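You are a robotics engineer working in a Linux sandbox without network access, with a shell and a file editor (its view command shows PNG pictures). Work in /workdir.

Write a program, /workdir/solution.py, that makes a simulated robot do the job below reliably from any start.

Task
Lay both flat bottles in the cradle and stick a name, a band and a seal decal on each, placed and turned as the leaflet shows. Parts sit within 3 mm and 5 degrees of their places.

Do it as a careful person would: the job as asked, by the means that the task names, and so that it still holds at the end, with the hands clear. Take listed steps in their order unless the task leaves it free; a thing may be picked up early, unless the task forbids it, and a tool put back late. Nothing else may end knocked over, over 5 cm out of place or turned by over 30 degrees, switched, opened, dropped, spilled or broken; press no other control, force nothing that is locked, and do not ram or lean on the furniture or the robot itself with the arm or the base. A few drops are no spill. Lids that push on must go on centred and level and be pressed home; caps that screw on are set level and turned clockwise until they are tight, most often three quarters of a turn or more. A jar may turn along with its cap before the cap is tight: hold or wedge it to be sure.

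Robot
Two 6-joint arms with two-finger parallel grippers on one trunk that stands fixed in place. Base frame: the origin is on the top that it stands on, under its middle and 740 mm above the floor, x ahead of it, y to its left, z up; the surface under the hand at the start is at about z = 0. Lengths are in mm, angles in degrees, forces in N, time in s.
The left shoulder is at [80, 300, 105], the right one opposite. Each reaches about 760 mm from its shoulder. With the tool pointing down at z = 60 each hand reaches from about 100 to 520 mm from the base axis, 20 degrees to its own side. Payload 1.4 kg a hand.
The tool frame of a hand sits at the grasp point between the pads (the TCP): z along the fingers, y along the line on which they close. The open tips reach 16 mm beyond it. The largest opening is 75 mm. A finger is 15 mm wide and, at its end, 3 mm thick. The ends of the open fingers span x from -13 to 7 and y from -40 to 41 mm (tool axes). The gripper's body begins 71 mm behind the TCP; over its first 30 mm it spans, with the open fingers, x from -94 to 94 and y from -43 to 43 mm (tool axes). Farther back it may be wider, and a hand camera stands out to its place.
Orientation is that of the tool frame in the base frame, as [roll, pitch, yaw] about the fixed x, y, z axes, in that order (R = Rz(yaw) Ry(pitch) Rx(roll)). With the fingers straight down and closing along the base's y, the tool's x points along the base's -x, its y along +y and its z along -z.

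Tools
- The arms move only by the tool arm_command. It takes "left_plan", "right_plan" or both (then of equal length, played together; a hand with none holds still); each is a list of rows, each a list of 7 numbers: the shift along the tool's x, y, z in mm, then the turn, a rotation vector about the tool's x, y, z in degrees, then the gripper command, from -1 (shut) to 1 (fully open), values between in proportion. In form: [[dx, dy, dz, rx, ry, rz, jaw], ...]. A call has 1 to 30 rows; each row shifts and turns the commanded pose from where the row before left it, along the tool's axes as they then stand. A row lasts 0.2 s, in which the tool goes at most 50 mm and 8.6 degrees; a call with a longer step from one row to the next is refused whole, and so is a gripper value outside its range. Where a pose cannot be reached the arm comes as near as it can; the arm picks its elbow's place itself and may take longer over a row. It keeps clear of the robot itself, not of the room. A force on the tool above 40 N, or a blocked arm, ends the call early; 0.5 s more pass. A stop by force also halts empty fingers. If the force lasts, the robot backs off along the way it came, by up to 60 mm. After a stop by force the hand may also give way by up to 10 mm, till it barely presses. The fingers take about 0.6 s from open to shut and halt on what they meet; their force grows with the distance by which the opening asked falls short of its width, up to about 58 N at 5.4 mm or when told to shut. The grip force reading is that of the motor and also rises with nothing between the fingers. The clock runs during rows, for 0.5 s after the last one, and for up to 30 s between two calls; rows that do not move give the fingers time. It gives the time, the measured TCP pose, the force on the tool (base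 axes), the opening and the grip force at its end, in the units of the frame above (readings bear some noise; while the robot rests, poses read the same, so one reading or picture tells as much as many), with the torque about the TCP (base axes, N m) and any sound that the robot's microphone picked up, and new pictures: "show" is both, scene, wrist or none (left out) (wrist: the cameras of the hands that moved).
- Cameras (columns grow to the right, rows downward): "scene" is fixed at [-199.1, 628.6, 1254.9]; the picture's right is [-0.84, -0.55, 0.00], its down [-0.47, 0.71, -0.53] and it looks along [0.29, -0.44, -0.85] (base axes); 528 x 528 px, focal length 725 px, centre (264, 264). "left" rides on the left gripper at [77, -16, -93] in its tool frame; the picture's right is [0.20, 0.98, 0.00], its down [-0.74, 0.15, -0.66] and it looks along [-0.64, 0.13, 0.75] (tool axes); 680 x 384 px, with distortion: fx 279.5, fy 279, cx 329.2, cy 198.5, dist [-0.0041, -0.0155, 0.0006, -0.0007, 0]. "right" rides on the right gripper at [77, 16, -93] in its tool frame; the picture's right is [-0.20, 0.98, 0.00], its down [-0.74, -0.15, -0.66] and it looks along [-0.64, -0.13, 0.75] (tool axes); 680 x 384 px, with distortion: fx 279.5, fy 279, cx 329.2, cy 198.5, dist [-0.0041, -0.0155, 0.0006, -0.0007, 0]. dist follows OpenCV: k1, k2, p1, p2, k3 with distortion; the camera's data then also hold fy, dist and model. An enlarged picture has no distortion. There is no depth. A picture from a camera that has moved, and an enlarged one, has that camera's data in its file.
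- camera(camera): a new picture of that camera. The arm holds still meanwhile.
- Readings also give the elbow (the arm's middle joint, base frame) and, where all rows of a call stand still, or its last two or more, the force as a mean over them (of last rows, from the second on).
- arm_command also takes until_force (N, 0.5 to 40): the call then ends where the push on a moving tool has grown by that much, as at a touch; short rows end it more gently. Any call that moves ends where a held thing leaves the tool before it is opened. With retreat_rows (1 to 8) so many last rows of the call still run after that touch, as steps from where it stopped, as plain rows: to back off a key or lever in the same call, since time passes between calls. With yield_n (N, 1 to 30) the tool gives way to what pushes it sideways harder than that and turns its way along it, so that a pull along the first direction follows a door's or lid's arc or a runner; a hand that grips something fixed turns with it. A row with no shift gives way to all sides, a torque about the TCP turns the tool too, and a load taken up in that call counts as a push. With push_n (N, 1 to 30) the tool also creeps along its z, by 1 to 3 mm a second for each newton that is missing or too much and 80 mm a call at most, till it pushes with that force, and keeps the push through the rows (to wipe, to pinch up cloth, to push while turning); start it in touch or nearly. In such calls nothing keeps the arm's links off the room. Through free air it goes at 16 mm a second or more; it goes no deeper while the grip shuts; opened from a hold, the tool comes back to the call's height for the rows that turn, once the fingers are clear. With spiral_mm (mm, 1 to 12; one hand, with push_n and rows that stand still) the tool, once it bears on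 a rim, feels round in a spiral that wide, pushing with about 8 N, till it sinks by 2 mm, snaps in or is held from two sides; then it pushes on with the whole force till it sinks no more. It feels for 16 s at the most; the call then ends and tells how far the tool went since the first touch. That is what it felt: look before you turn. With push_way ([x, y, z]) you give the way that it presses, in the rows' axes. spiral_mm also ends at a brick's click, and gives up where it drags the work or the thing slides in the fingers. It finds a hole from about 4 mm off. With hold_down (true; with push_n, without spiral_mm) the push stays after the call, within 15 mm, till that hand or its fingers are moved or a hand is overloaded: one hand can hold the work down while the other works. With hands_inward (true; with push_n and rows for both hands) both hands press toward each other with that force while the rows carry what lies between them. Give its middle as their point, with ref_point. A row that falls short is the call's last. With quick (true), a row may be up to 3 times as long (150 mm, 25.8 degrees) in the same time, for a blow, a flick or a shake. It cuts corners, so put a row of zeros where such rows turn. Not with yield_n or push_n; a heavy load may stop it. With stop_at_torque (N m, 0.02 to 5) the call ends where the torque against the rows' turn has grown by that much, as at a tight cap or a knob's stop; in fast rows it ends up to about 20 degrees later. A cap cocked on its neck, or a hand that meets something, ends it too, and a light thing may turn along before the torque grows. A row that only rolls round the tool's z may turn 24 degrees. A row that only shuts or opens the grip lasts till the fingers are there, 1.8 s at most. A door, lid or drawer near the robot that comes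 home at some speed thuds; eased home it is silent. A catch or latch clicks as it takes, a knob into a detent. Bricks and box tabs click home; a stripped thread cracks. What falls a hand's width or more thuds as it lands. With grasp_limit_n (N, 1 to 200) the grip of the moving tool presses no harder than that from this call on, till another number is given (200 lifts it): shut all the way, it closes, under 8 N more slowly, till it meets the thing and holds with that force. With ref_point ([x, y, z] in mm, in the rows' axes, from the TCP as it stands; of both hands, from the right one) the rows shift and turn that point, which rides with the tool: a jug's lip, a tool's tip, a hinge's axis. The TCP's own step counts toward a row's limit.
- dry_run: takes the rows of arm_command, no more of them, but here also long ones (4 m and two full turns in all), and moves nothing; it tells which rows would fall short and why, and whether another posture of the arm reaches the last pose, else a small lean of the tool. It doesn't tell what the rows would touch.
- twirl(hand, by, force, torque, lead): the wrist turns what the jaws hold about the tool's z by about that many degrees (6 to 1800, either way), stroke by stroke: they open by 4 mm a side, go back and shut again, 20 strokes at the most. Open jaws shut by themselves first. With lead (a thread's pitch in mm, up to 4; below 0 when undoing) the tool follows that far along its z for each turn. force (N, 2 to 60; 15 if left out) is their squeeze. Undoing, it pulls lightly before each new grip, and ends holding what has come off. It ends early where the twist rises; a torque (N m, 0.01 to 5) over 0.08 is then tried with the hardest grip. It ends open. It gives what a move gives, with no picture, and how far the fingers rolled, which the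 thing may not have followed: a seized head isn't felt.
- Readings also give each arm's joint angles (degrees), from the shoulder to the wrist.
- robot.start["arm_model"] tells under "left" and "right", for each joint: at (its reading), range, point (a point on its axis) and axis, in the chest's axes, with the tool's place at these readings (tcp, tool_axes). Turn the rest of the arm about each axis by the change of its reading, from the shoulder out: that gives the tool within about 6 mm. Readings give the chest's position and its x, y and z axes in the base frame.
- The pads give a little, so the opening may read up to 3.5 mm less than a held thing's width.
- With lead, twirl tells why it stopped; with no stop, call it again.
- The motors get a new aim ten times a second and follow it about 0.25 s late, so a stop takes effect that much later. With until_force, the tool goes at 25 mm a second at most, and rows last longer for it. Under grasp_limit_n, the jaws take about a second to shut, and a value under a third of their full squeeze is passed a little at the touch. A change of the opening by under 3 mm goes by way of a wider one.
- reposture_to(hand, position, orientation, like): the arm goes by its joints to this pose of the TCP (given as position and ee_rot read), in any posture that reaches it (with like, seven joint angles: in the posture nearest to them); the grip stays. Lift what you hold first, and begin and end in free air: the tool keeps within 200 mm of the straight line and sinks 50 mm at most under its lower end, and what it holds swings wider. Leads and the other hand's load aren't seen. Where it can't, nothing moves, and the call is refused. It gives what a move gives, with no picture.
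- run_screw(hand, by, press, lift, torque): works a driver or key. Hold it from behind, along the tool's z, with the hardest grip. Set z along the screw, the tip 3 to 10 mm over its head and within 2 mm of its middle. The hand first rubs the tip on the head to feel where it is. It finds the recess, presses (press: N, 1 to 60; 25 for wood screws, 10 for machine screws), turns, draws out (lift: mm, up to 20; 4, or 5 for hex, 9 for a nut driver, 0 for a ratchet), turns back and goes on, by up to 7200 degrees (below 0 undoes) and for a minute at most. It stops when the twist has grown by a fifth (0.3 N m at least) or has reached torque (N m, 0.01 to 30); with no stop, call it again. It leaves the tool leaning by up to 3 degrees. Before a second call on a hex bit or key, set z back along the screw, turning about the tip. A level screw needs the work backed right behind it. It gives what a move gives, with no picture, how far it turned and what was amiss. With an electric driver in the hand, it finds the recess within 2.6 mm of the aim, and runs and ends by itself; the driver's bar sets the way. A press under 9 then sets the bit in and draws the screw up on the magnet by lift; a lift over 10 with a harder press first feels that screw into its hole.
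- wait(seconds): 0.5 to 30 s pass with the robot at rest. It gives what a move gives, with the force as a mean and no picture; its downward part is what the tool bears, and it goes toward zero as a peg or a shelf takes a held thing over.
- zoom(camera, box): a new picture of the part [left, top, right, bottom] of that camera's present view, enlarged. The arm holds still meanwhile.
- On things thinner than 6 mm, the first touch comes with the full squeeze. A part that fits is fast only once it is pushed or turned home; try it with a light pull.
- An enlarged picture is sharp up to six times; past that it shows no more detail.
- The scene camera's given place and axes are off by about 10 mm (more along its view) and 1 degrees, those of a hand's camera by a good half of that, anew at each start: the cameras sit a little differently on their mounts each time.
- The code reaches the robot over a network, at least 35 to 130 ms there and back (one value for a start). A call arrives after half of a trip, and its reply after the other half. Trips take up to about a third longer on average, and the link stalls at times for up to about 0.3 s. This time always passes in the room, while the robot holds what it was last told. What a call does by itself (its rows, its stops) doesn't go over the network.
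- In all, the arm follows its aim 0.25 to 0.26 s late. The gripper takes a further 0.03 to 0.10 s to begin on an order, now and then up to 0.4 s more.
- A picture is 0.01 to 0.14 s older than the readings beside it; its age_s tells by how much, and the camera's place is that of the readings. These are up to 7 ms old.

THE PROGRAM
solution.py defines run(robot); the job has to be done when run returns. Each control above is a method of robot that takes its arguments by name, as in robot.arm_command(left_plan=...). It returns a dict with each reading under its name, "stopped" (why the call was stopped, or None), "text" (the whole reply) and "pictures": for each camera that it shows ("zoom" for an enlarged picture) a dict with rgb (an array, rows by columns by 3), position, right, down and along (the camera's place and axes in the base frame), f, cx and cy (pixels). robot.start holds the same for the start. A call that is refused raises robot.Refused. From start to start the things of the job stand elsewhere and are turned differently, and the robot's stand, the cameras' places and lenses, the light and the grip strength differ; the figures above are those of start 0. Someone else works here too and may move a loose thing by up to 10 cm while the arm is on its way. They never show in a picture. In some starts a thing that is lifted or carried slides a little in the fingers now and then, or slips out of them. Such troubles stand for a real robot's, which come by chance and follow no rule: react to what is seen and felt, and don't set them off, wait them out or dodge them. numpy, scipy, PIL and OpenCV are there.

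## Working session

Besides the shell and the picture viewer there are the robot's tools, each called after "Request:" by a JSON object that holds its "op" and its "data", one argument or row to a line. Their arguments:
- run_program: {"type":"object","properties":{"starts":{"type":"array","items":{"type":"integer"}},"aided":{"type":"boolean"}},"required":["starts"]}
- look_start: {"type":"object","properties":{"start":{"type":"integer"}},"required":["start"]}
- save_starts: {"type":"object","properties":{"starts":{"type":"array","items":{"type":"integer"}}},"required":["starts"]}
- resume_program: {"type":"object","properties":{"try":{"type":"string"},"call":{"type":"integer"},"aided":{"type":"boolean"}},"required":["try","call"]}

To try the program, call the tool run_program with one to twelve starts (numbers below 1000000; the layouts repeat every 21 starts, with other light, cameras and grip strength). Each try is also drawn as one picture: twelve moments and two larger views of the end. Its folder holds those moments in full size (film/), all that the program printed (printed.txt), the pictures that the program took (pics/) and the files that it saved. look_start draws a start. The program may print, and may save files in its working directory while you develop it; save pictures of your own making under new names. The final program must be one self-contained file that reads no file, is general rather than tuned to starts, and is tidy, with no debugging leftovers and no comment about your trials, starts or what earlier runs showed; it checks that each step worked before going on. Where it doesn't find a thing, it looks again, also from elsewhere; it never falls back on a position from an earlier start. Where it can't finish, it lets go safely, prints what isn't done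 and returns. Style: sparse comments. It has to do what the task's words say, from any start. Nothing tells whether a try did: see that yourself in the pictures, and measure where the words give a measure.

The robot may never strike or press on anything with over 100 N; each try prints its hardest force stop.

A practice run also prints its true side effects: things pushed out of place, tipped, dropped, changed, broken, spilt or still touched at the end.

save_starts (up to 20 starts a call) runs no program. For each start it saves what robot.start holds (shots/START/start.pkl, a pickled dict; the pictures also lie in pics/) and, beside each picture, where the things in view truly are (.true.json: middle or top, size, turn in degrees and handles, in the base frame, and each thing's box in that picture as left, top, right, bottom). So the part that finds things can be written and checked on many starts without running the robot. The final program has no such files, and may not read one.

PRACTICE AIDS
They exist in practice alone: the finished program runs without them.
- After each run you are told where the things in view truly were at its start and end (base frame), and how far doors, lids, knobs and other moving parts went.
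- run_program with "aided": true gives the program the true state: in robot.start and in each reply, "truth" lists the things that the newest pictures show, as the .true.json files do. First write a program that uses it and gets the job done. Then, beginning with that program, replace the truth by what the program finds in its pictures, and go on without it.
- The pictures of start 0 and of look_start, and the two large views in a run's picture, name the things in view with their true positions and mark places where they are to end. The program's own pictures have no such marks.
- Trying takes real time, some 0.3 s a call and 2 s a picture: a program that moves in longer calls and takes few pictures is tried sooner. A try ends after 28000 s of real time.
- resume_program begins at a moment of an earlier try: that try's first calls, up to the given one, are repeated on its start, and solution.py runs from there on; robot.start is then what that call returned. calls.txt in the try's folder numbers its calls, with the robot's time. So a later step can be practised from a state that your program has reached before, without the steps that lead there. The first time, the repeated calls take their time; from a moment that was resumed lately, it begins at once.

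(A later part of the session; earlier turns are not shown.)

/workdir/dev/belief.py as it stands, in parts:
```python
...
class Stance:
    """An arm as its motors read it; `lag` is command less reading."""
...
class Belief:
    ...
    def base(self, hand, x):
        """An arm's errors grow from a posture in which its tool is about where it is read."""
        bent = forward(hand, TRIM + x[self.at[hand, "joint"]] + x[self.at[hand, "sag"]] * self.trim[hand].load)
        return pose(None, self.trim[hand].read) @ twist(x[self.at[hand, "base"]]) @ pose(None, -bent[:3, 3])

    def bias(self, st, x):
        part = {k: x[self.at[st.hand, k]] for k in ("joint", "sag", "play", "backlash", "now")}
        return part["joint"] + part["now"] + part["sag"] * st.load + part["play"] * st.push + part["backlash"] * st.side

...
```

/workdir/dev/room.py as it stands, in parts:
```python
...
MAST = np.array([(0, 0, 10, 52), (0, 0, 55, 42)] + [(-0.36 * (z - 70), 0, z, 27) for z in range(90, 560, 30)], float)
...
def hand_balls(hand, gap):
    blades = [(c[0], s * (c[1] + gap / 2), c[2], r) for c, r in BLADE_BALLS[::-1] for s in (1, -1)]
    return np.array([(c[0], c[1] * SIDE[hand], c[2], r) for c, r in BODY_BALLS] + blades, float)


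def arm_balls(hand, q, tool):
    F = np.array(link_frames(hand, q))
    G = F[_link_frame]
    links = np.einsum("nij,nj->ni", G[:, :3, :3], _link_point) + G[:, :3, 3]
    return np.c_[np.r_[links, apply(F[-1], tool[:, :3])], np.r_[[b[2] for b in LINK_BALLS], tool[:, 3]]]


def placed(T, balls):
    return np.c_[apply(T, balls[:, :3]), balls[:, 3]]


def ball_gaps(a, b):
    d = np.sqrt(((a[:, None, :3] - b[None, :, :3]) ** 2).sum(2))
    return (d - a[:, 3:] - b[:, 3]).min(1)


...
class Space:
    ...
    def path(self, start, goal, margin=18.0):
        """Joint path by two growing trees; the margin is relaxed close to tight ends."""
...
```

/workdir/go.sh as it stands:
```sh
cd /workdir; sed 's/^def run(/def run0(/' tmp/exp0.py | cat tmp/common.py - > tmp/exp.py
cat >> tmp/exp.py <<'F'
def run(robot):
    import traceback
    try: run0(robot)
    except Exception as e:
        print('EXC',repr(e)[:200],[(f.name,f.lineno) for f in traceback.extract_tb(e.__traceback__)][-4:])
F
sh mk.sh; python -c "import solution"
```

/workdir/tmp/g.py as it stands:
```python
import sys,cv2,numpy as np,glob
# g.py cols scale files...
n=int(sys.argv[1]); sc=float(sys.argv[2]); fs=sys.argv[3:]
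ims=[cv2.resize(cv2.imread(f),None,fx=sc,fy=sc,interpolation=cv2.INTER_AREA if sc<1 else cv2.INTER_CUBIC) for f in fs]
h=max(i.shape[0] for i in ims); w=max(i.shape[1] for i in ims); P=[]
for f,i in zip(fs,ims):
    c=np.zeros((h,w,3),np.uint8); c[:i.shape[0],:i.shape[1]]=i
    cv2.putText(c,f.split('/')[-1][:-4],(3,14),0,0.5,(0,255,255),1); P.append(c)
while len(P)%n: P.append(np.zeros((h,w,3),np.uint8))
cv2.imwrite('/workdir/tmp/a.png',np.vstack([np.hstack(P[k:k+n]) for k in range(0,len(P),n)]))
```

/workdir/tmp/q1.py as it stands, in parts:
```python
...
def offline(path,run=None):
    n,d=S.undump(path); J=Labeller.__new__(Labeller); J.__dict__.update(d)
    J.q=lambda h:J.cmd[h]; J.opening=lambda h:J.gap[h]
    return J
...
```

View /workdir/tmp/a.png

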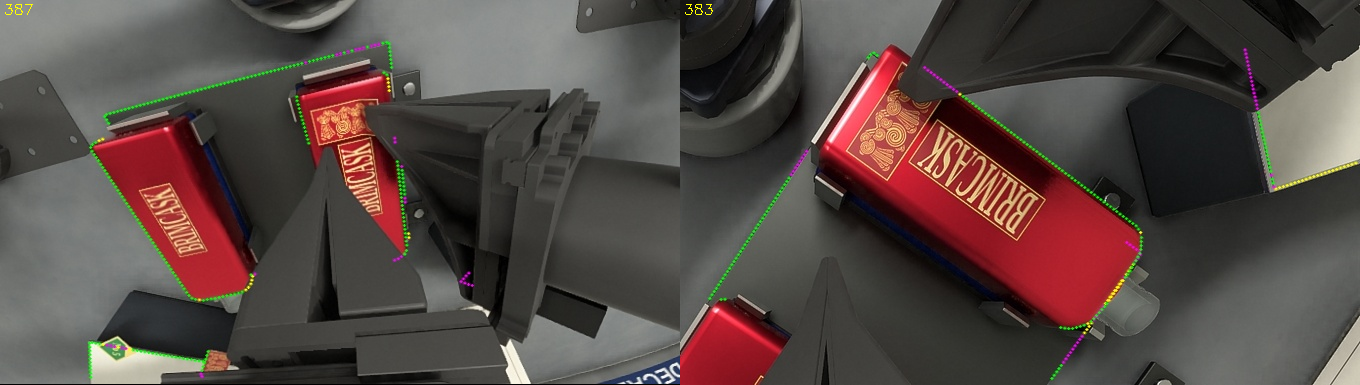

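```bash
cd /workdir; cat > tmp/exp0.py <<'E'
def run(robot):
    for line in open('/workdir/runs/124_start31/args.txt'):
        n,k,kw=eval(line)
        if 388<=n<=390:
            r=getattr(robot,k)(**kw); print(n,k,len(kw.get('right_plan',[])),np.sum(kw.get('right_plan',[[0]]),0).round(1)); print(r['text'][:900] if n!=389 else r['text'][:300])
E
sh go.sh; cat dev/room.py | sed -n 1,75p
```

```text
# ---------------------------------------------------------------- clearance and paths

LINK_BALLS = [  # frame index, centre, radius
    (0, (0, 0, -65), 45), (0, (12, 0, -5), 50),
    (1, (0, 0, 55), 38), (1, (0, 0, 100), 34), (1, (0, 0, 145), 34), (1, (0, 0, 190), 36), (1, (0, 0, 230), 42),
    (2, (0, 0, 0), 48), (2, (-45, 0, 45), 42), (2, (-60, 0, 95), 30), (2, (-60, 0, 140), 28),
    (2, (-60, 0, 185), 30), (3, (0, 0, 0), 42), (3, (-35, 0, 40), 26), (3, (-58, 0, 74), 34),
    (3, (-82, 0, 74), 33), (5, (0, 0, 0), 34), (5, (0, 0, 32), 31), (5, (0, 0, 60), 31),
]
BODY_BALLS = [((x, y, -80), 15) for x in (-78, -52, -27, -3) for y in (-30, 0, 30)] + [
    ((-78, 0, -103), 16), ((5, 0, -120), 9), ((30, -6, -114), 9), ((55, -12, -108), 11), ((82, -17, -100), 19)]
BLADE_BALLS = [((1, 1.5, 11), 6), ((-1, 2, 1), 8), ((-3, 3, -11), 10), ((-3, 5, -26), 10), ((-18, 5, -26), 10),
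               ((-3, 8, -43), 11), ((-28, 8, -43), 13), ((-3, 10, -60), 12), ((-28, 10, -60), 13),
               ((-52, 10, -58), 13), ((-75, 10, -64), 11)]
MAST = np.array([(0, 0, 10, 52), (0, 0, 55, 42)] + [(-0.36 * (z - 70), 0, z, 27) for z in range(90, 560, 30)], float)
FOOT = np.array([33.0, 97.0, 55.0])  # half sizes of the box that the robot keeps clear round an arm's foot
N_LINK = len(LINK_BALLS)
N_TIP = 10  # the last balls are the ends of the two fingers
_link_frame = np.array([b[0] for b in LINK_BALLS])
_link_point = np.array([b[1] for b in LINK_BALLS], float)


def hand_balls(hand, gap):
    blades = [(c[0], s * (c[1] + gap / 2), c[2], r) for c, r in BLADE_BALLS[::-1] for s in (1, -1)]
    return np.array([(c[0], c[1] * SIDE[hand], c[2], r) for c, r in BODY_BALLS] + blades, float)


def arm_balls(hand, q, tool):
    F = np.array(link_frames(hand, q))
    G = F[_link_frame]
    links = np.einsum("nij,nj->ni", G[:, :3, :3], _link_point) + G[:, :3, 3]
    return np.c_[np.r_[links, apply(F[-1], tool[:, :3])], np.r_[[b[2] for b in LINK_BALLS], tool[:, 3]]]


def placed(T, balls):
    return np.c_[apply(T, balls[:, :3]), balls[:, 3]]


def ball_gaps(a, b):
    d = np.sqrt(((a[:, None, :3] - b[None, :, :3]) ** 2).sum(2))
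    return (d - a[:, 3:] - b[:, 3]).min(1)


def box_distance(p, half):
    out = np.abs(p) - half
    return np.linalg.norm(np.maximum(out, 0), axis=-1) + np.minimum(out.max(-1), 0)


class Space:
    """Free space of one arm among boxes (pose, half sizes), the mast, the table and the other arm."""

    def __init__(self, hand, boxes, other, tool, base=np.eye(4), bias=np.zeros(6)):
        self.hand, self.tool, self.base, self.bias = hand, tool, base, bias
        self.into = np.array([inv(T) for T, _ in boxes])
        self.half = np.array([h for _, h in boxes], float)
        self.fixed = np.r_[MAST, other]

    def distance(self, p):
        d = box_distance(p @ self.into[:, :3, :3].transpose(0, 2, 1) + self.into[:, None, :3, 3], self.half[:, None])
        return np.minimum(d.min(0), p[:, 2])

    def room_gaps(self, q):
        b = arm_balls(self.hand, q + self.bias, self.tool)[2:]
        return self.distance(apply(self.base, b[:, :3])) - b[:, 3]

    def robot_gaps(self, q):
        b = arm_balls(self.hand, q, self.tool)
        gaps = ball_gaps(b[2:], self.fixed)
        foot = box_distance(np.abs(b[13:, :3]) - (60, 300, 0), FOOT) - b[13:, 3] + 6
        gaps[11:] = np.min([gaps[11:], ball_gaps(b[13:], b[:7]), foot], 0)
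        gaps[N_LINK - 2:] = np.minimum(gaps[N_LINK - 2:], ball_gaps(b[N_LINK:], b[7:11]))
        return gaps
```

Request:
{"op": "resume_program", "data": {
  "try": "124_start31",
  "call": 387,
  "aided": true
}}

```text
start 31: the program ran to its end; ended at 698 s after 3 calls; force stops 0; side effects: dc band is still touched; picture: runs/125_start31/film.png
truly, at the start (base frame, mm): flat red bottle middle [255.0, 325.0, 17.0], turned -91.0 degrees; band decal middle [210.0, 227.0, 75.0], turned -18.0 degrees; name decal middle [203.0, 186.0, 75.0], turned -108.0 degrees; blue seal decal middle [183.0, 145.0, 75.0], turned -18.0 degrees; flat red bottle middle [272.0, -406.0, 17.0], turned -106.0 degrees; band decal middle [260.0, -179.0, 75.0], turned -7.0 degrees; name decal middle [261.0, -220.0, 75.0], turned -97.0 degrees; green seal decal middle [250.0, -264.0, 75.0], turned -7.0 degrees; decal feeder middle [293.0, -227.0, 38.0], turned -97.0 degrees; name decal carton middle [560.0, -390.0, 35.0], turned -87.0 degrees; decal feeder middle [233.0, 173.0, 38.0], turned -108.0 degrees; leaflet middle [492.0, -56.0, 133.0], turned -87.0 degrees; decal squeegee middle [315.0, -60.0, 30.0], turned -90.0 degrees; seal decal carton middle [550.0, -565.0, 35.0], turned -95.0 degrees
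truly, at the end (base frame, mm): flat red bottle middle [169.0, 9.0, 43.0], turned -90.0 degrees; band decal middle [103.0, 7.0, 66.0], turned -89.0 degrees; name decal middle [147.0, 9.0, 60.0], turned -90.0 degrees; blue seal decal middle [205.0, 138.0, 75.0], turned -38.0 degrees; flat red bottle middle [167.0, -127.0, 43.0], turned -90.0 degrees; name decal middle [146.0, -128.0, 60.0], turned -91.0 degrees; green seal decal middle [246.0, -229.0, 75.0], turned -35.0 degrees; decal feeder middle [261.0, 148.0, 38.0], turned -128.0 degrees; decal squeegee middle [315.0, -60.0, 30.0], turned -90.0 degrees; decal feeder middle [301.0, -216.0, 38.0], turned -125.0 degrees; leaflet middle [492.0, -56.0, 133.0], turned -87.0 degrees
388 arm_command 13 [ -4.9   0.4  50.1   0.7  -0.4  -0.  -13. ]
t: 692.8
left_position: [93.4, 18.9, 90.0]
left_ee_rot: [-136.6, 0.7, 179.8]
left_ft_force: [1.2, -1.2, 3.6]
left_moment: [0.09, -0.06, 0.01]
left_finger_gap: 0.0
left_gripper_force: 52.6
left_joint angles: [65.5, -28.9, 0.0, 148.5, 19.6, 73.8, 71.1]
left_elbow: [14.9, 398.0, 335.9]
right_position: [114.3, -10.5, 100.3]
right_ee_rot: [171.2, -12.0, -175.5]
right_ft_force: [0.2, -0.4, 1.7]
right_moment: [0.0, 0.04, 0.0]
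right_finger_gap: 0.0
right_gripper_force: 41.0
right_joint angles: [63.7, 6.6, 0.0, 106.6, 65.2, 75.2, 60.4]
right_elbow: [81.9, -255.1, 366.9]
right joints allow a turn about the tool's z of: [50.0, -10.0]
the right forearm leant on something, up to 14 N
chest position: [-0.2, -0.0, 104.8]
chest axes: [[1.0, 0.0, 0.0], [0.0, 1.0, 0.0], [0.0, 0.0, 1.0]]
389 arm_command 12 [ -1.4  -0.5   6.4  -0.2  -0.   -0.  -12. ]
t: 695.8
left_position: [93.1, 19.1, 90.0]
left_ee_rot: [-136.6, 0.6, 179.8]
left_ft_force: [1.4, -0.2, 4.4]
left_moment: [0.08, -0.03, -0.03]
left_finger_gap: 0.0
left_gripper_force: 51.9
left_joint angles: [65.4, -28.9, 0.0, 148.5, 19.6, 73.7, 71.2]
left_elbow: [14.9, 398.0, 335.9]
right_position:
390 arm_command 8 [-20.2  -5.8   1.2   0.8  -5.1   0.1  -8. ]
t: 698.0
left_position: [93.0, 19.3, 89.9]
left_ee_rot: [-136.6, 0.4, 179.8]
left_ft_force: [1.0, 0.5, 4.5]
left_mean force: [0.64, 0.01, 5.04]
left_moment: [0.06, -0.03, -0.02]
left_finger_gap: 0.0
left_gripper_force: 51.1
left_joint angles: [65.4, -28.9, 0.0, 148.5, 19.6, 73.6, 71.2]
left_elbow: [14.9, 398.0, 335.9]
right_position: [131.0, -10.5, 86.5]
right_ee_rot: [171.6, -6.6, -176.0]
right_ft_force: [-0.5, -0.7, 1.5]
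right_mean force: [0.16, -1.05, 1.47]
right_moment: [-0.01, 0.01, -0.03]
right_finger_gap: 0.0
right_gripper_force: 40.6
right_joint angles: [63.4, 6.3, 0.0, 108.6, 61.2, 80.1, 60.2]
right_elbow: [82.0, -255.8, 367.1]
right joints allow a turn about the tool's z of: [50.0, -30.0]
the right forearm leant on something, up to 10 N
chest position: [-0.2, -0.0, 104.8]
chest axes: [[1.0, 0.0, 0.0], [0.0, 1.0, 0.0], [0.0, 0.0, 1.0]]
```

```bash
cd /workdir; ls runs/125_start31/film; cat tmp/q1.py; sed -n 75,139p dev/room.py; sed -n 1,110p dev/kin.py | grep -n "def link_frames" -A22
```

```text
00_0s.png
01_33s.png
02_65s.png
03_98s.png
04_126s.png
05_160s.png
06_210s.png
07_266s.png
08_351s.png
09_439s.png
10_578s.png
11_698s.png
import sys; sys.path.insert(0,'/workdir')
import solution as S; S.OFFLINE=1
from solution import *
def offline(path,run=None):
    n,d=S.undump(path); J=Labeller.__new__(Labeller); J.__dict__.update(d)
    J.q=lambda h:J.cmd[h]; J.opening=lambda h:J.gap[h]
    return J
if __name__=='__main__':
    J=offline('runs/087_start42/sealright.pkl'); key=('feeder','right'); home=J.homes[key]; start=J.belief.thing(key)
    print(home[:2,3],yaw_of(home),start[:2,3],yaw_of(start))
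    print('start',J.choose_hold(key,[start],50),'home',J.choose_hold(key,[home],50))
    pl=stages(start,home); print([round(J.floor_gap(key,T),1) for T in pl])
    print(J.choose_hold(key,[start,between(start,home,.5),home],50))
    for k in J.things(): print(k,J.belief.x[J.belief.at[k]])

    def clearance(self, q, tips=True):
        if joint_room(q) < 1.5:
            return -99.0
        room = self.room_gaps(q)
        return float(min(room.min() if tips else room[:-N_TIP].min(), self.robot_gaps(q).min() - 4))

    def line_free(self, a, b, need):
        n = int(np.abs((b - a) * (1, 1, 1, 0.7, 0.5, 0.4)).max() / 1.6) + 1
        order = sorted(range(1, n + 1), key=lambda k: -(k & -k))
        return all(self.clearance(a + (b - a) * k / n) >= need(a + (b - a) * k / n) for k in order)

    def path(self, start, goal, margin=18.0):
        """Joint path by two growing trees; the margin is relaxed close to tight ends."""
        ends = [(q, min(self.clearance(q), margin) - 1.5) for q in (start, goal)]

        def need(q):
            return min([margin] + [c + 0.8 * max(np.abs(q - e).max() - 3, 0) for e, c in ends])

        if self.line_free(start, goal, need):
            return [start, goal]
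        rng = np.random.default_rng(1)
        low = np.maximum(np.minimum(start, goal) - (35, 45, 35, 50, 40, 50), LIMITS[:, 0] + 4)
        high = np.minimum(np.maximum(start, goal) + (35, 15, 25, 25, 40, 50), LIMITS[:, 1] - 4)
        trees = [([start], [-1]), ([goal], [-1])]

        def grow(tree, target, reach):
            nodes, parents = tree
            i = int(np.argmin(np.linalg.norm(np.array(nodes) - target, axis=1)))
            step = target - nodes[i]
            new = nodes[i] + step * min(1.0, reach / (np.linalg.norm(step) + 1e-9))
            if not self.line_free(nodes[i], new, need):
                return False
            nodes.append(new)
            parents.append(i)
            return True

        def chain(tree):
            i, out = len(tree[0]) - 1, []
            while i >= 0:
                out.append(tree[0][i])
                i = tree[1][i]
            return out

        for k in range(900):
            a, b = trees[k % 2], trees[1 - k % 2]
            if grow(a, rng.uniform(low, high), rng.choice((12, 30, 60))) and grow(b, a[0][-1], 1e3):
                way = chain(trees[0])[::-1] + chain(trees[1])[1:]
                break
        else:
            return None
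        for _ in range(25):
            if len(way) < 3:
                break
            i, j = sorted(rng.choice(len(way) - 1, 2, replace=False))
            a, b = (way[n] + (way[n + 1] - way[n]) * rng.choice((0, rng.random(), 1)) for n in (i, j))
            if self.line_free(a, b, need):
                way = way[:i + 1] + [a, b] + way[j + 1:]
                way = [q for n, q in enumerate(way) if n == 0 or np.abs(q - way[n - 1]).max() > 1e-6]
        return way


def box(T, low, high):
    low, high = np.array(low, float), np.array(high, float)
    return T @ pose(None, (low + high) / 2), (high - low) / 2
73:def link_frames(hand, q):
74-    """Frames after each joint, and the tool frame."""
75-    s = SIDE[hand]
76-    T1 = pose(rot("z", -s * q[0]), (60, 300 * s, 105))
77-    T2 = T1 @ pose(rot("y", q[1]), (20, 0, 0))
78-    T3 = T2 @ pose(rot("y", q[2]), (0, 0, 264))
79-    T4 = T3 @ pose(rot("y", q[3]), (-60, 0, 245))
80-    T5 = T4 @ pose(rot("x", s * (90 - q[4])), (0, 0, 74))
81-    T6 = T5 @ pose(rot("z", -s * q[5]))
82-    return [T1, T2, T3, T4, T5, T6, T6 @ pose(None, WRIST_TO_TCP)]
83-
84-
85-def forward(hand, q):
86-    return link_frames(hand, q)[-1]
87-
88-
89-def inverse(hand, T):
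90-    """Joint angles with the elbow up, or None where the wrist is out of reach."""
91-    s = SIDE[hand]
92-    w = T[:3, 3] - T[:3, :3] @ WRIST_TO_TCP - (60, 300 * s, 105)
93-    az = math.degrees(math.atan2(w[1], w[0]))
94-    M = rot("z", -az) @ T[:3, :3]
95-    side = math.degrees(math.asin(np.clip(-M[1, 2], -1, 1)))
```

View /workdir/runs/125_start31/film.png

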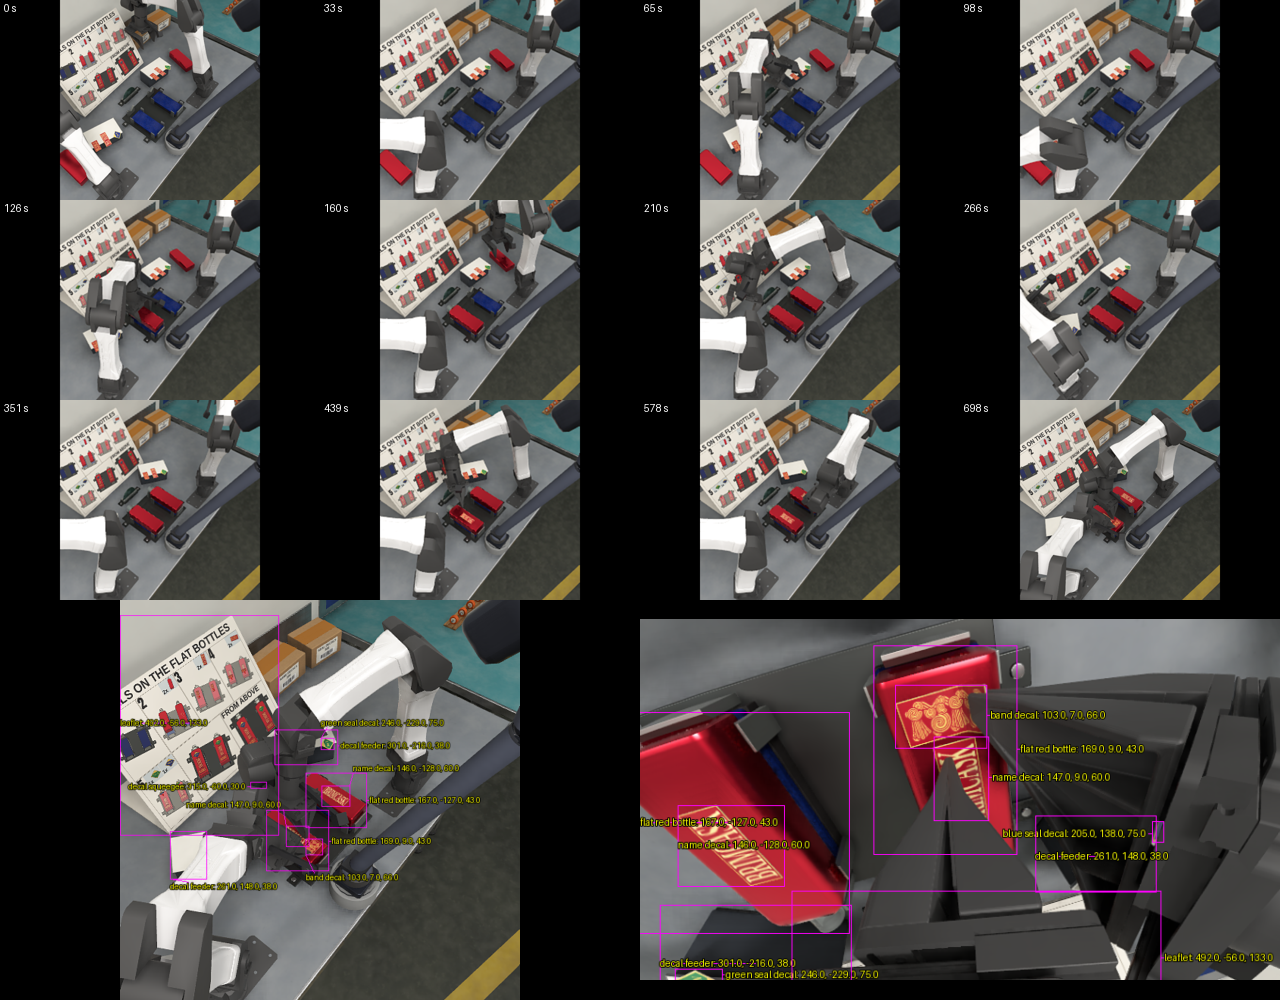

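```bash
cd /workdir; cat dev/plan.py; cat > tmp/q21.py <<'E'
import sys; sys.path.insert(0,'/workdir/tmp')
from q1 import *
J=offline('runs/124_start31/letgo_383.pkl'); B=J.belief
ql=np.array([65.5,-28.9,148.5,19.6,73.8,71.1])
for qr in (np.array([63.7,6.6,106.6,65.2,75.2,60.4]),np.array([63.4,6.3,108.6,61.2,80.1,60.2])):
  for true in (0,1):
    bl,br=[placed(B.base(h,B.x),arm_balls(h,q+B.bias(Stance(h,q),B.x),hand_balls(h,0))) if true else arm_balls(h,q,hand_balls(h,0)) for h,q in (('left',ql),('right',qr))]
    d=np.linalg.norm(br[:,None,:3]-bl[None,:,:3],axis=2)-br[:,3:]-bl[:,3]
    for k in np.argsort(d.ravel())[:4]:
        i,j=np.unravel_index(k,d.shape); print(true,i,j,d[i,j].round(1),br[i].round(),bl[j].round())
    d=ball_gaps(br,MAST); print('mast',d.argmin(),d.min(), 'links',ball_gaps(br[:19],bl).round())
print(br[:19].round())
E
python tmp/q21.py; python tmp/g.py 1 1.6 runs/125_start31/film/11_698s.png
```

```text
# ---------------------------------------------------------------- choosing grips

Pinch = namedtuple("Pinch", "hand flip skew pick lay")
Grasp = namedtuple("Grasp", "hand flip lean along")
PARK = np.array([-50, -15, 85, 70, 90, 0.0])
HOVER, BITE, ABOVE = 42.0, 13.5, 1.2
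FINGER_EDGES = np.array([(x, y, z) for z in range(16, -36, -6) for y in (0, 2 + (16 - z) * 0.17)
                         for x in (6, -7 - (16 - z) * 0.6 - max(-6 - z, 0) * 0.3)])


def patch(T, a, b, z=30.0):
    return apply(T, [(i * a, j * b, z) for i in np.linspace(-1, 1, 5) for j in np.linspace(-1, 1, 5)])


def parked_balls(hand):
    return arm_balls(hand, PARK, hand_balls(hand, 75))


def finger_points(gap):
    return np.concatenate([(FINGER_EDGES + (0, gap / 2, 0)) * (1, s, 1) for s in (1, -1)])


def pinch_pose(frame, pinch, pitch, x, z, gap):
    """Tool pose with the lower finger's tip at (x, z) of a frame whose x runs along the decal, away from the hand."""
    R = rot("y", pitch) @ np.array([[0, 0, 1], [1, 0, 0], [0, 1, 0]]) @ rot("y", pinch.skew) @ rot("z", 180 * pinch.flip)
    return frame @ pose(R, (x, 0, z) + rot("y", pitch)[:, 2] * gap / 2 - R @ TIP)


def fold_frame(T, kind):
    """From a decal's middle to the line along which its pinched flap folds up."""
    return T @ pose(None, (DECALS[kind].flap - DECALS[kind].length / 2, 0, 0))


def ray(pitch):
    return np.array([-math.cos(math.radians(pitch)), math.sin(math.radians(pitch))])


def pinch_depth(kind, pitch, skew):
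    """Opening for the scoop, and how far the flap's end reaches past the middle of the fingertips."""
    flap, (back, up), corner = DECALS[kind].flap, ray(pitch), 6 * abs(math.sin(math.radians(skew)))
    wanted = np.clip(((2 - BITE) * back - 2) / up - corner, 7, min(9, 0.62 * flap))
    depth = min(wanted, flap - 3.5 - corner, (-2 * flap * math.sin(math.radians(pitch - 10)) * back - 2) / up - corner)
    return ((depth + corner) * up + 2) / -back, depth


def scoop_path(kind, pitch, skew):
    """Openings, and places of the lower fingertip from behind the flap's end until the flap is ready to be pinched.

    The jaws shut in bites, each from the last place, since one long stroke would shove the decal along. They meet
    a little above the fold, so that they lift it instead of driving it into the liner."""
    flap, (least, depth) = DECALS[kind].flap, pinch_depth(kind, pitch, skew)
    bites, cos = math.ceil(least / BITE), -ray(pitch)[0]
    gaps = np.linspace(min(bites * BITE, least + 3.5 / cos), 0, bites + 1)
    raised = max(pitch - math.degrees(math.asin(min((gaps[-2] / 2 - ABOVE) / flap, 1))), 8)
    way = [flap * ray(raised * t) - depth * ray(pitch) for t in np.linspace(0, 1, 4)]
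    way[0] -= (2.5, 0.6 * (gaps[0] - least) * cos)
    return gaps, [way[0] - (4, 0), *way]


def peel_path(kind, pitch, tip):
    """Places of the fingertips as they roll a pinched decal off the liner and lift it clear."""
    rest = DECALS[kind].length - DECALS[kind].flap
    arc = [tip + ((1, 0) + ray(pitch * t)) * (0.4 * rest, rest) for t in (0.25, 0.5, 0.75, 1)]
    return arc + [arc[-1] + (0, 15)]


def fold_path(kind, pitch, stand, drag=6.0):
    """Places of the fingertips from where the held decal lies flat up to where only its far end touches.

    From the third on, the decal is too steep for its glue to take, and its far end lies up to `drag` farther on."""
    third, way = DECALS[kind].flap, [stand * ray(pitch)]
    for far, share in zip((0, *np.linspace(18, pitch, 4)), (0, 0, 0.25, 0.6, 1)):
        way.append((2 * third + share * drag, 0) + third * (ray(far) + ray((pitch + 2 * far) / 3)) + way[0])
    return way


def dab_pose(place, R, spot, z=0.0):
    """The shut fingertips' lowest part stands over a spot of a decal."""
    tips = np.r_[FINGER[:4], FINGER[:4] * (1, -1, 1)] @ R.T
    lowest = tips[tips[:, 2] < tips[:, 2].min() + 1].mean(0)
    return pose(R, apply(place, (*spot, z)) - lowest)


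def standoff(T):
    return shifted(T @ pose(None, (0, 0, -40)), z=12)


def skim_height(pitch, skew):
    """Height of the lower fingertip's inner edge as the finger just clears a surface."""
    back, up = ray(pitch)
    return 0.3 - 2 * back + 6 * abs(math.sin(math.radians(skew))) * up


class Planner(Eyes):
    """Knows the room and chooses how to hold things."""

    def boxes(self, without=None):
        thing, here, out = self.belief.thing, np.eye(4), []
        out.append(box(here, (480, -700, 0), (700, 700, 72)))
        if self.leaflet is None:
            out.append(box(pose(rot("y", 27), (345, 0, 0)), (0, -420, -20), (100, 420, 300)))
        else:
            out.append(box(self.leaflet @ pose(rot("y", 27)), (0, -214, -20), (100, 214, 300)))
        if any(key not in self.belief.known and key != without for key in THINGS):
            out.append(box(here, (60, -600, 0), (480, 600, 78)))
        for key in self.things():
            if key == CRADLE:
                out.append(box(thing(key), (-96, -112, 0), (92, 112, BED_Z)))
                out.append(box(thing(key), (138, -60, 0), (162, 60, 56)))
                out += [box(thing(key), (x0, -112, 0), (x1, 112, 44)) for x0, x1 in ((-93, -62), (30, 80))]
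            elif key == without:
                continue
            elif key[0] == "feeder":
                out.append(box(thing(key), (FEEDER_EDGE, -66, 0), (41, 66, LINER_Z)))
                out += [box(self.on_feeder(decal), (-DECALS[decal[0]].length / 2, -11, -1), (0, 11, 0.5))
                        for decal, (side, _) in self.slots.items() if side == key[1] and decal != without]
            else:
                out.append(box(thing(key), (-87, -29, 0), (87, 29, BOTTLE_TOP)))
        return out

    def space(self, h, gap=None, without=None, other=None):
        tool = hand_balls(h, self.gap[h] if gap is None else gap)
        if h in self.holding:
            tool, without = np.r_[self.holding[h][1], tool], self.holding[h][0]
        other = self.body(OTHER[h]) + (0, 0, 0, 15) if other is None else other
        B = self.belief
        return Space(h, self.boxes(without), other, tool, B.base(h, B.x), B.bias(self.stance(h), B.x))

    def on_feeder(self, decal):
        side, T = self.slots[decal]
        return self.belief.thing(("feeder", side)) @ T

    def on_bottle(self, decal):
        d = DECALS[decal[0]]
        return self.belief.thing(("bottle", decal[1])) @ flat_pose(d.along, 0, d.turn, BOTTLE_TOP + 0.15)

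    def strain(self, h, steps, without=None, other=None):
        """How awkward the worst of some (pose, gap) is for the arm: 0 if easy, None if out of the question."""
        other, worst, spaces = parked_balls(OTHER[h]) if other is None else other, 0.0, {}
        qs = [self.belief.joints(h, T) for T, _ in steps]
        if min(map(joint_room, qs)) < 1.8:
            return None
        for q, (T, gap) in zip(qs, steps):
            if gap not in spaces:
                spaces[gap] = self.space(h, gap, without, other)
            room, robot = spaces[gap].room_gaps(q)[:-N_TIP].min(), spaces[gap].robot_gaps(q).min()
            fingers = spaces[gap].distance(apply(T, finger_points(gap))).min()
            if room < 6 or robot < 5 or fingers < 0.4:
                return None
            cramped = max(28 - robot, 0) + 10 * max(11 - robot, 0)
            worst = max(worst, max(20 - room, 0) + cramped + 2 * max(8 - joint_room(q), 0))
        return worst

    def best_pitch(self, decal, pinch, place, picking, limit=np.inf):
        """The least awkward pitch at which to take a decal from a place or to lay it there, and its cost."""
        kind, best, ideal = decal[0], (limit, None), 41 if picking else 48
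        for pitch in sorted(range(30, DECALS[kind].steepest + 1 if picking else 91, 5), key=lambda p: abs(p - ideal)):
            price, (gap, depth) = 0.02 * (pitch - ideal) ** 2, pinch_depth(kind, pitch, pinch.skew)
            flap = DECALS[kind].flap
            stand = flap - pinch_depth(kind, 50, pinch.skew)[1]
            flat = stand * ray(pitch)
            if picking:
                way = scoop_path(kind, pitch, pinch.skew)[1]
                tips = [(tip, gap) for tip in (way[0] + 22 * ray(pitch), way[0], way[1], way[-1])]
                tips += [(flat, 0), (peel_path(kind, pitch, flat)[-1], 0)]
                price += 4 * max(6 - depth - 3 * abs(math.sin(math.radians(pinch.skew))), 0) ** 2
                price += 15 * (pitch == DECALS[kind].steepest)
            else:
                skim = (-flap - 4, skim_height(pitch, pinch.skew))
                tips = [(flat, 0), (fold_path(kind, pitch, stand)[-1] + (0, 20), 0), (skim, 12)]
            if price < best[0] and (depth > 1 or not picking):
                steps = [(pinch_pose(fold_frame(place, kind), pinch, pitch, *tip, gap), gap) for tip, gap in tips]
                strain = self.strain(pinch.hand, steps, decal)
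                if strain is not None and price + strain < best[0]:
                    best = price + strain, pitch
        return best

    def supposing(self, key, T, question, *arguments):
        """The answer to a question if a thing stood at T."""
        i = self.belief.at[key]
        kept, self.belief.x[i] = self.belief.x[i], (*T[:2, 3], yaw_of(T))
        answer = question(*arguments)
        self.belief.x[i] = kept
        return answer

    def ways_to_lay(self, decal):
        """Pinches that would do at the bottle with the decal's feeder out of the way, and the least they cost."""
        options, feeder = [], ("feeder", self.slots[decal][0])
        for h, flip, skew in itertools.product(SIDE, (0, 1), range(-45, 46, 15)):
            pinch, extra = Pinch(h, flip, skew, 0, 0), 0.35 * abs(skew) + 3 * (h != decal[1])
            cost, pitch = self.supposing(feeder, flat_pose(-999, 0, 0), self.best_pitch, decal, pinch,
                                         self.on_bottle(decal), False)
            if pitch is not None:
                options.append((cost + extra, extra, pinch))
        return sorted(options)

    def choose_pinch(self, decal, lays, limit=np.inf):
        best = (limit, None)
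        for least, extra, pinch in lays:
            cost, pick = self.best_pitch(decal, pinch, self.on_feeder(decal), True, best[0] - least)
            if pick is not None:
                more, lay = self.best_pitch(decal, pinch, self.on_bottle(decal), False, best[0] - cost - extra)
                if lay is not None:
                    best = cost + more + extra, pinch._replace(pick=pick, lay=lay)
        return best

    def grasp_pose(self, bottle, grasp):
        R = rot("y", 180 + grasp.lean) @ rot("z", 180 * grasp.flip)
        return bottle @ pose(R, (grasp.along, 0, 22.5))

    def grasp_strain(self, key, bottle, grasp):
        T = self.grasp_pose(bottle, grasp)
        return self.strain(grasp.hand, [(T, 75), (shifted(T, z=HOVER), 75)], key)

    def choose_grasp(self, key, goal, failed):
        options = []
        for h, flip, lean, along in itertools.product(SIDE, (0, 1), range(-36, 37, 9), (-10, -30, 8, -45, 16)):
            grasp = Grasp(h, flip, lean, along)
            cost = 0.25 * abs(lean) + 0.5 * abs(along + 10) + 4 * flip + 3 * (h != key[1])
            cost += sum(max(0, 12 - abs(g.lean - lean) / 3 - abs(g.along - along) / 3) for g in failed if g[:2] == grasp[:2])
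            for place in (self.belief.thing(key), goal):
                strain = self.grasp_strain(key, place, grasp)
                if strain is None:
                    break
                cost += strain
            else:
                options.append((cost, grasp))
        if not options:
            raise Trouble("no grasp fits")
        note("grasp", min(options))
        return min(options)[1]

    def viewpoint(self, h, points, dist, steep=50, away=(), busy=()):
        """Joints from which the hand's camera has the points in sight, if possible not from the places `away`.

        The other arm is parked or else `busy`, filling these sets of balls in turn; the picture is due at the first."""
        mount, lens, middle, options = self.belief.mount(h), self.lens[h], points.mean(0), []
        mask, now, rng = finger_mask(lens, mount, self.gap[h], 4), self.q(h), self.rng
        for _ in range(6000 if busy else 3000):
            tilt, far = rng.uniform(0, steep), rng.uniform(0.85, 1.5 if busy else 1.3)
            D = rot("z", rng.uniform(0, 360)) @ rot("y", 180 - tilt)
            R = D @ rot("z", rng.uniform(0, 360)) @ rot("x", rng.uniform(-25, 8)) @ rot("y", rng.uniform(-22, 22))
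            C = pose(R, middle - D[:, 2] * far * dist)
            q = inverse(h, C @ inv(mount))
            if joint_room(q) > 4:
                uv = lens.pixel(apply(inv(C), points))
                seen = lens.inside(uv, 12) & (sample(mask, uv) < 0.5)
                if busy:
                    seen &= ~behind_balls(points - C[:3, 3], busy[0] - (*C[:3, 3], 0))
                crowd = sum(max(0.0, 1 - np.linalg.norm(C[:3, 3] - p) / (0.6 * dist)) for p in away)
                folded = max(abs(q[4] - 90) - 50, 0) + max(q[2] - 140, 0) + max(-q[1] - 30, 0)
                effort = 0.7 * tilt + 0.1 * np.abs(q - now).max() + 40 * abs(far - 1) + 80 * crowd + folded
                options.append(((400 if busy else 150) * (1 - seen.mean()) + effort, C))
        space = self.space(h, other=np.concatenate(busy) + (0, 0, 0, 22) if busy else parked_balls(OTHER[h]))
        for cost, C in sorted(options, key=lambda o: o[0]):
            q = self.belief.joints(h, C @ inv(mount))
            if joint_room(q) > 3 and space.clearance(q) > 24:
                return cost, h, q
        return np.inf, h, None

    def lookout(self, decal, h, poses, away):
        """Joints from which the free hand sees the bottle and the decal's far part while hand h lays it."""
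        d, tool = DECALS[decal[0]], hand_balls(h, 6)
        busy = [arm_balls(h, self.belief.joints(h, T), tool) for T in poses]
        part = patch(self.on_bottle(decal) @ pose(None, (d.flap / 2 + 4, 0, 0)), d.flap - 4, 11, 0)
        return self.viewpoint(OTHER[h], np.r_[part, part, self.extent(("bottle", decal[1]))], 200, 55, away, busy)

    def extent(self, key):
        size = {"cradle": (85, 100, BED_Z), "feeder": (55, 66, LINER_Z), "bottle": (92, 34, BOTTLE_TOP)}[key[0]]
        return patch(self.belief.thing(key), *size)
0 15 15 10.3 [230.  44. 254.  33.] [162.  77. 265.  33.]
0 22 19 11.3 [181.  12. 171.  15.] [170.  52. 170.  15.]
0 14 15 13.0 [219.  22. 254.  34.] [162.  77. 265.  33.]
0 25 22 14.2 [157.  10. 177.  15.] [144.  52. 169.  15.]
mast 35 56.768888773056105 links [264. 245. 254. 268. 281. 281. 276. 275. 235. 200. 160. 116.  53.  33.  13.  10.  45.  48.  32.]
1 15 15 -14.8 [213.  47. 262.  33.] [174.  78. 253.  33.]
1 14 15 -6.4 [203.  26. 260.  34.] [174.  78. 253.  33.]
1 15 14 4.8 [213.  47. 262.  33.] [166.  96. 238.  34.]
1 56 55 13.4 [107.   5.  89.   6.] [103.  29.  77.   8.]
mast 35 43.39980801216903 links [277. 262. 273. 288. 295. 293. 289. 289. 250. 214. 172. 127.  59.  28.  -6. -15.  38.  39.  41.]
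0 25 19 12.4 [166.  10. 166.  15.] [170.  52. 170.  15.]
0 15 15 12.9 [232.  43. 250.  33.] [162.  77. 265.  33.]
0 28 22 13.9 [142.   8. 169.  15.] [144.  52. 169.  15.]
0 14 15 15.5 [221.  21. 249.  34.] [162.  77. 265.  33.]
mast 35 56.09533359995878 links [264. 245. 254. 268. 282. 282. 278. 276. 235. 200. 159. 116.  53.  34.  15.  13.  47.  46.  32.]
1 15 15 -13.3 [215.  46. 258.  33.] [174.  78. 253.  33.]
1 14 15 -5.1 [205.  25. 255.  34.] [174.  78. 253.  33.]
1 15 14 5.6 [215.  46. 258.  33.] [166.  96. 238.  34.]
1 22 19 13.9 [183.  17. 167.  15.] [181.  60. 156.  15.]
mast 35 43.93664249862728 links [277. 262. 273. 289. 295. 294. 291. 291. 250. 213. 171. 126.  57.  28.  -5. -13.  38.  42.  37.]
[[  48. -300.   42.   45.]
 [  53. -289.  102.   50.]
 [  58. -277.  162.   38.]
 [  60. -273.  207.   34.]
 [  62. -269.  251.   34.]
 [  63. -264.  296.   36.]
 [  65. -261.  336.   42.]
 [  66. -258.  370.   48.]
 [  92. -204.  392.   42.]
 [ 115. -157.  384.   30.]
 [ 133. -121.  365.   28.]
 [ 151.  -84.  346.   30.]
 [ 175.  -35.  321.   42.]
 [ 193.    0.  286.   26.]
 [ 205.   25.  255.   34.]
 [ 215.   46.  258.   33.]
 [ 180.  -27.  248.   34.]
 [ 178.  -22.  216.   31.]
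 [ 176.  -17.  189.   31.]]
```

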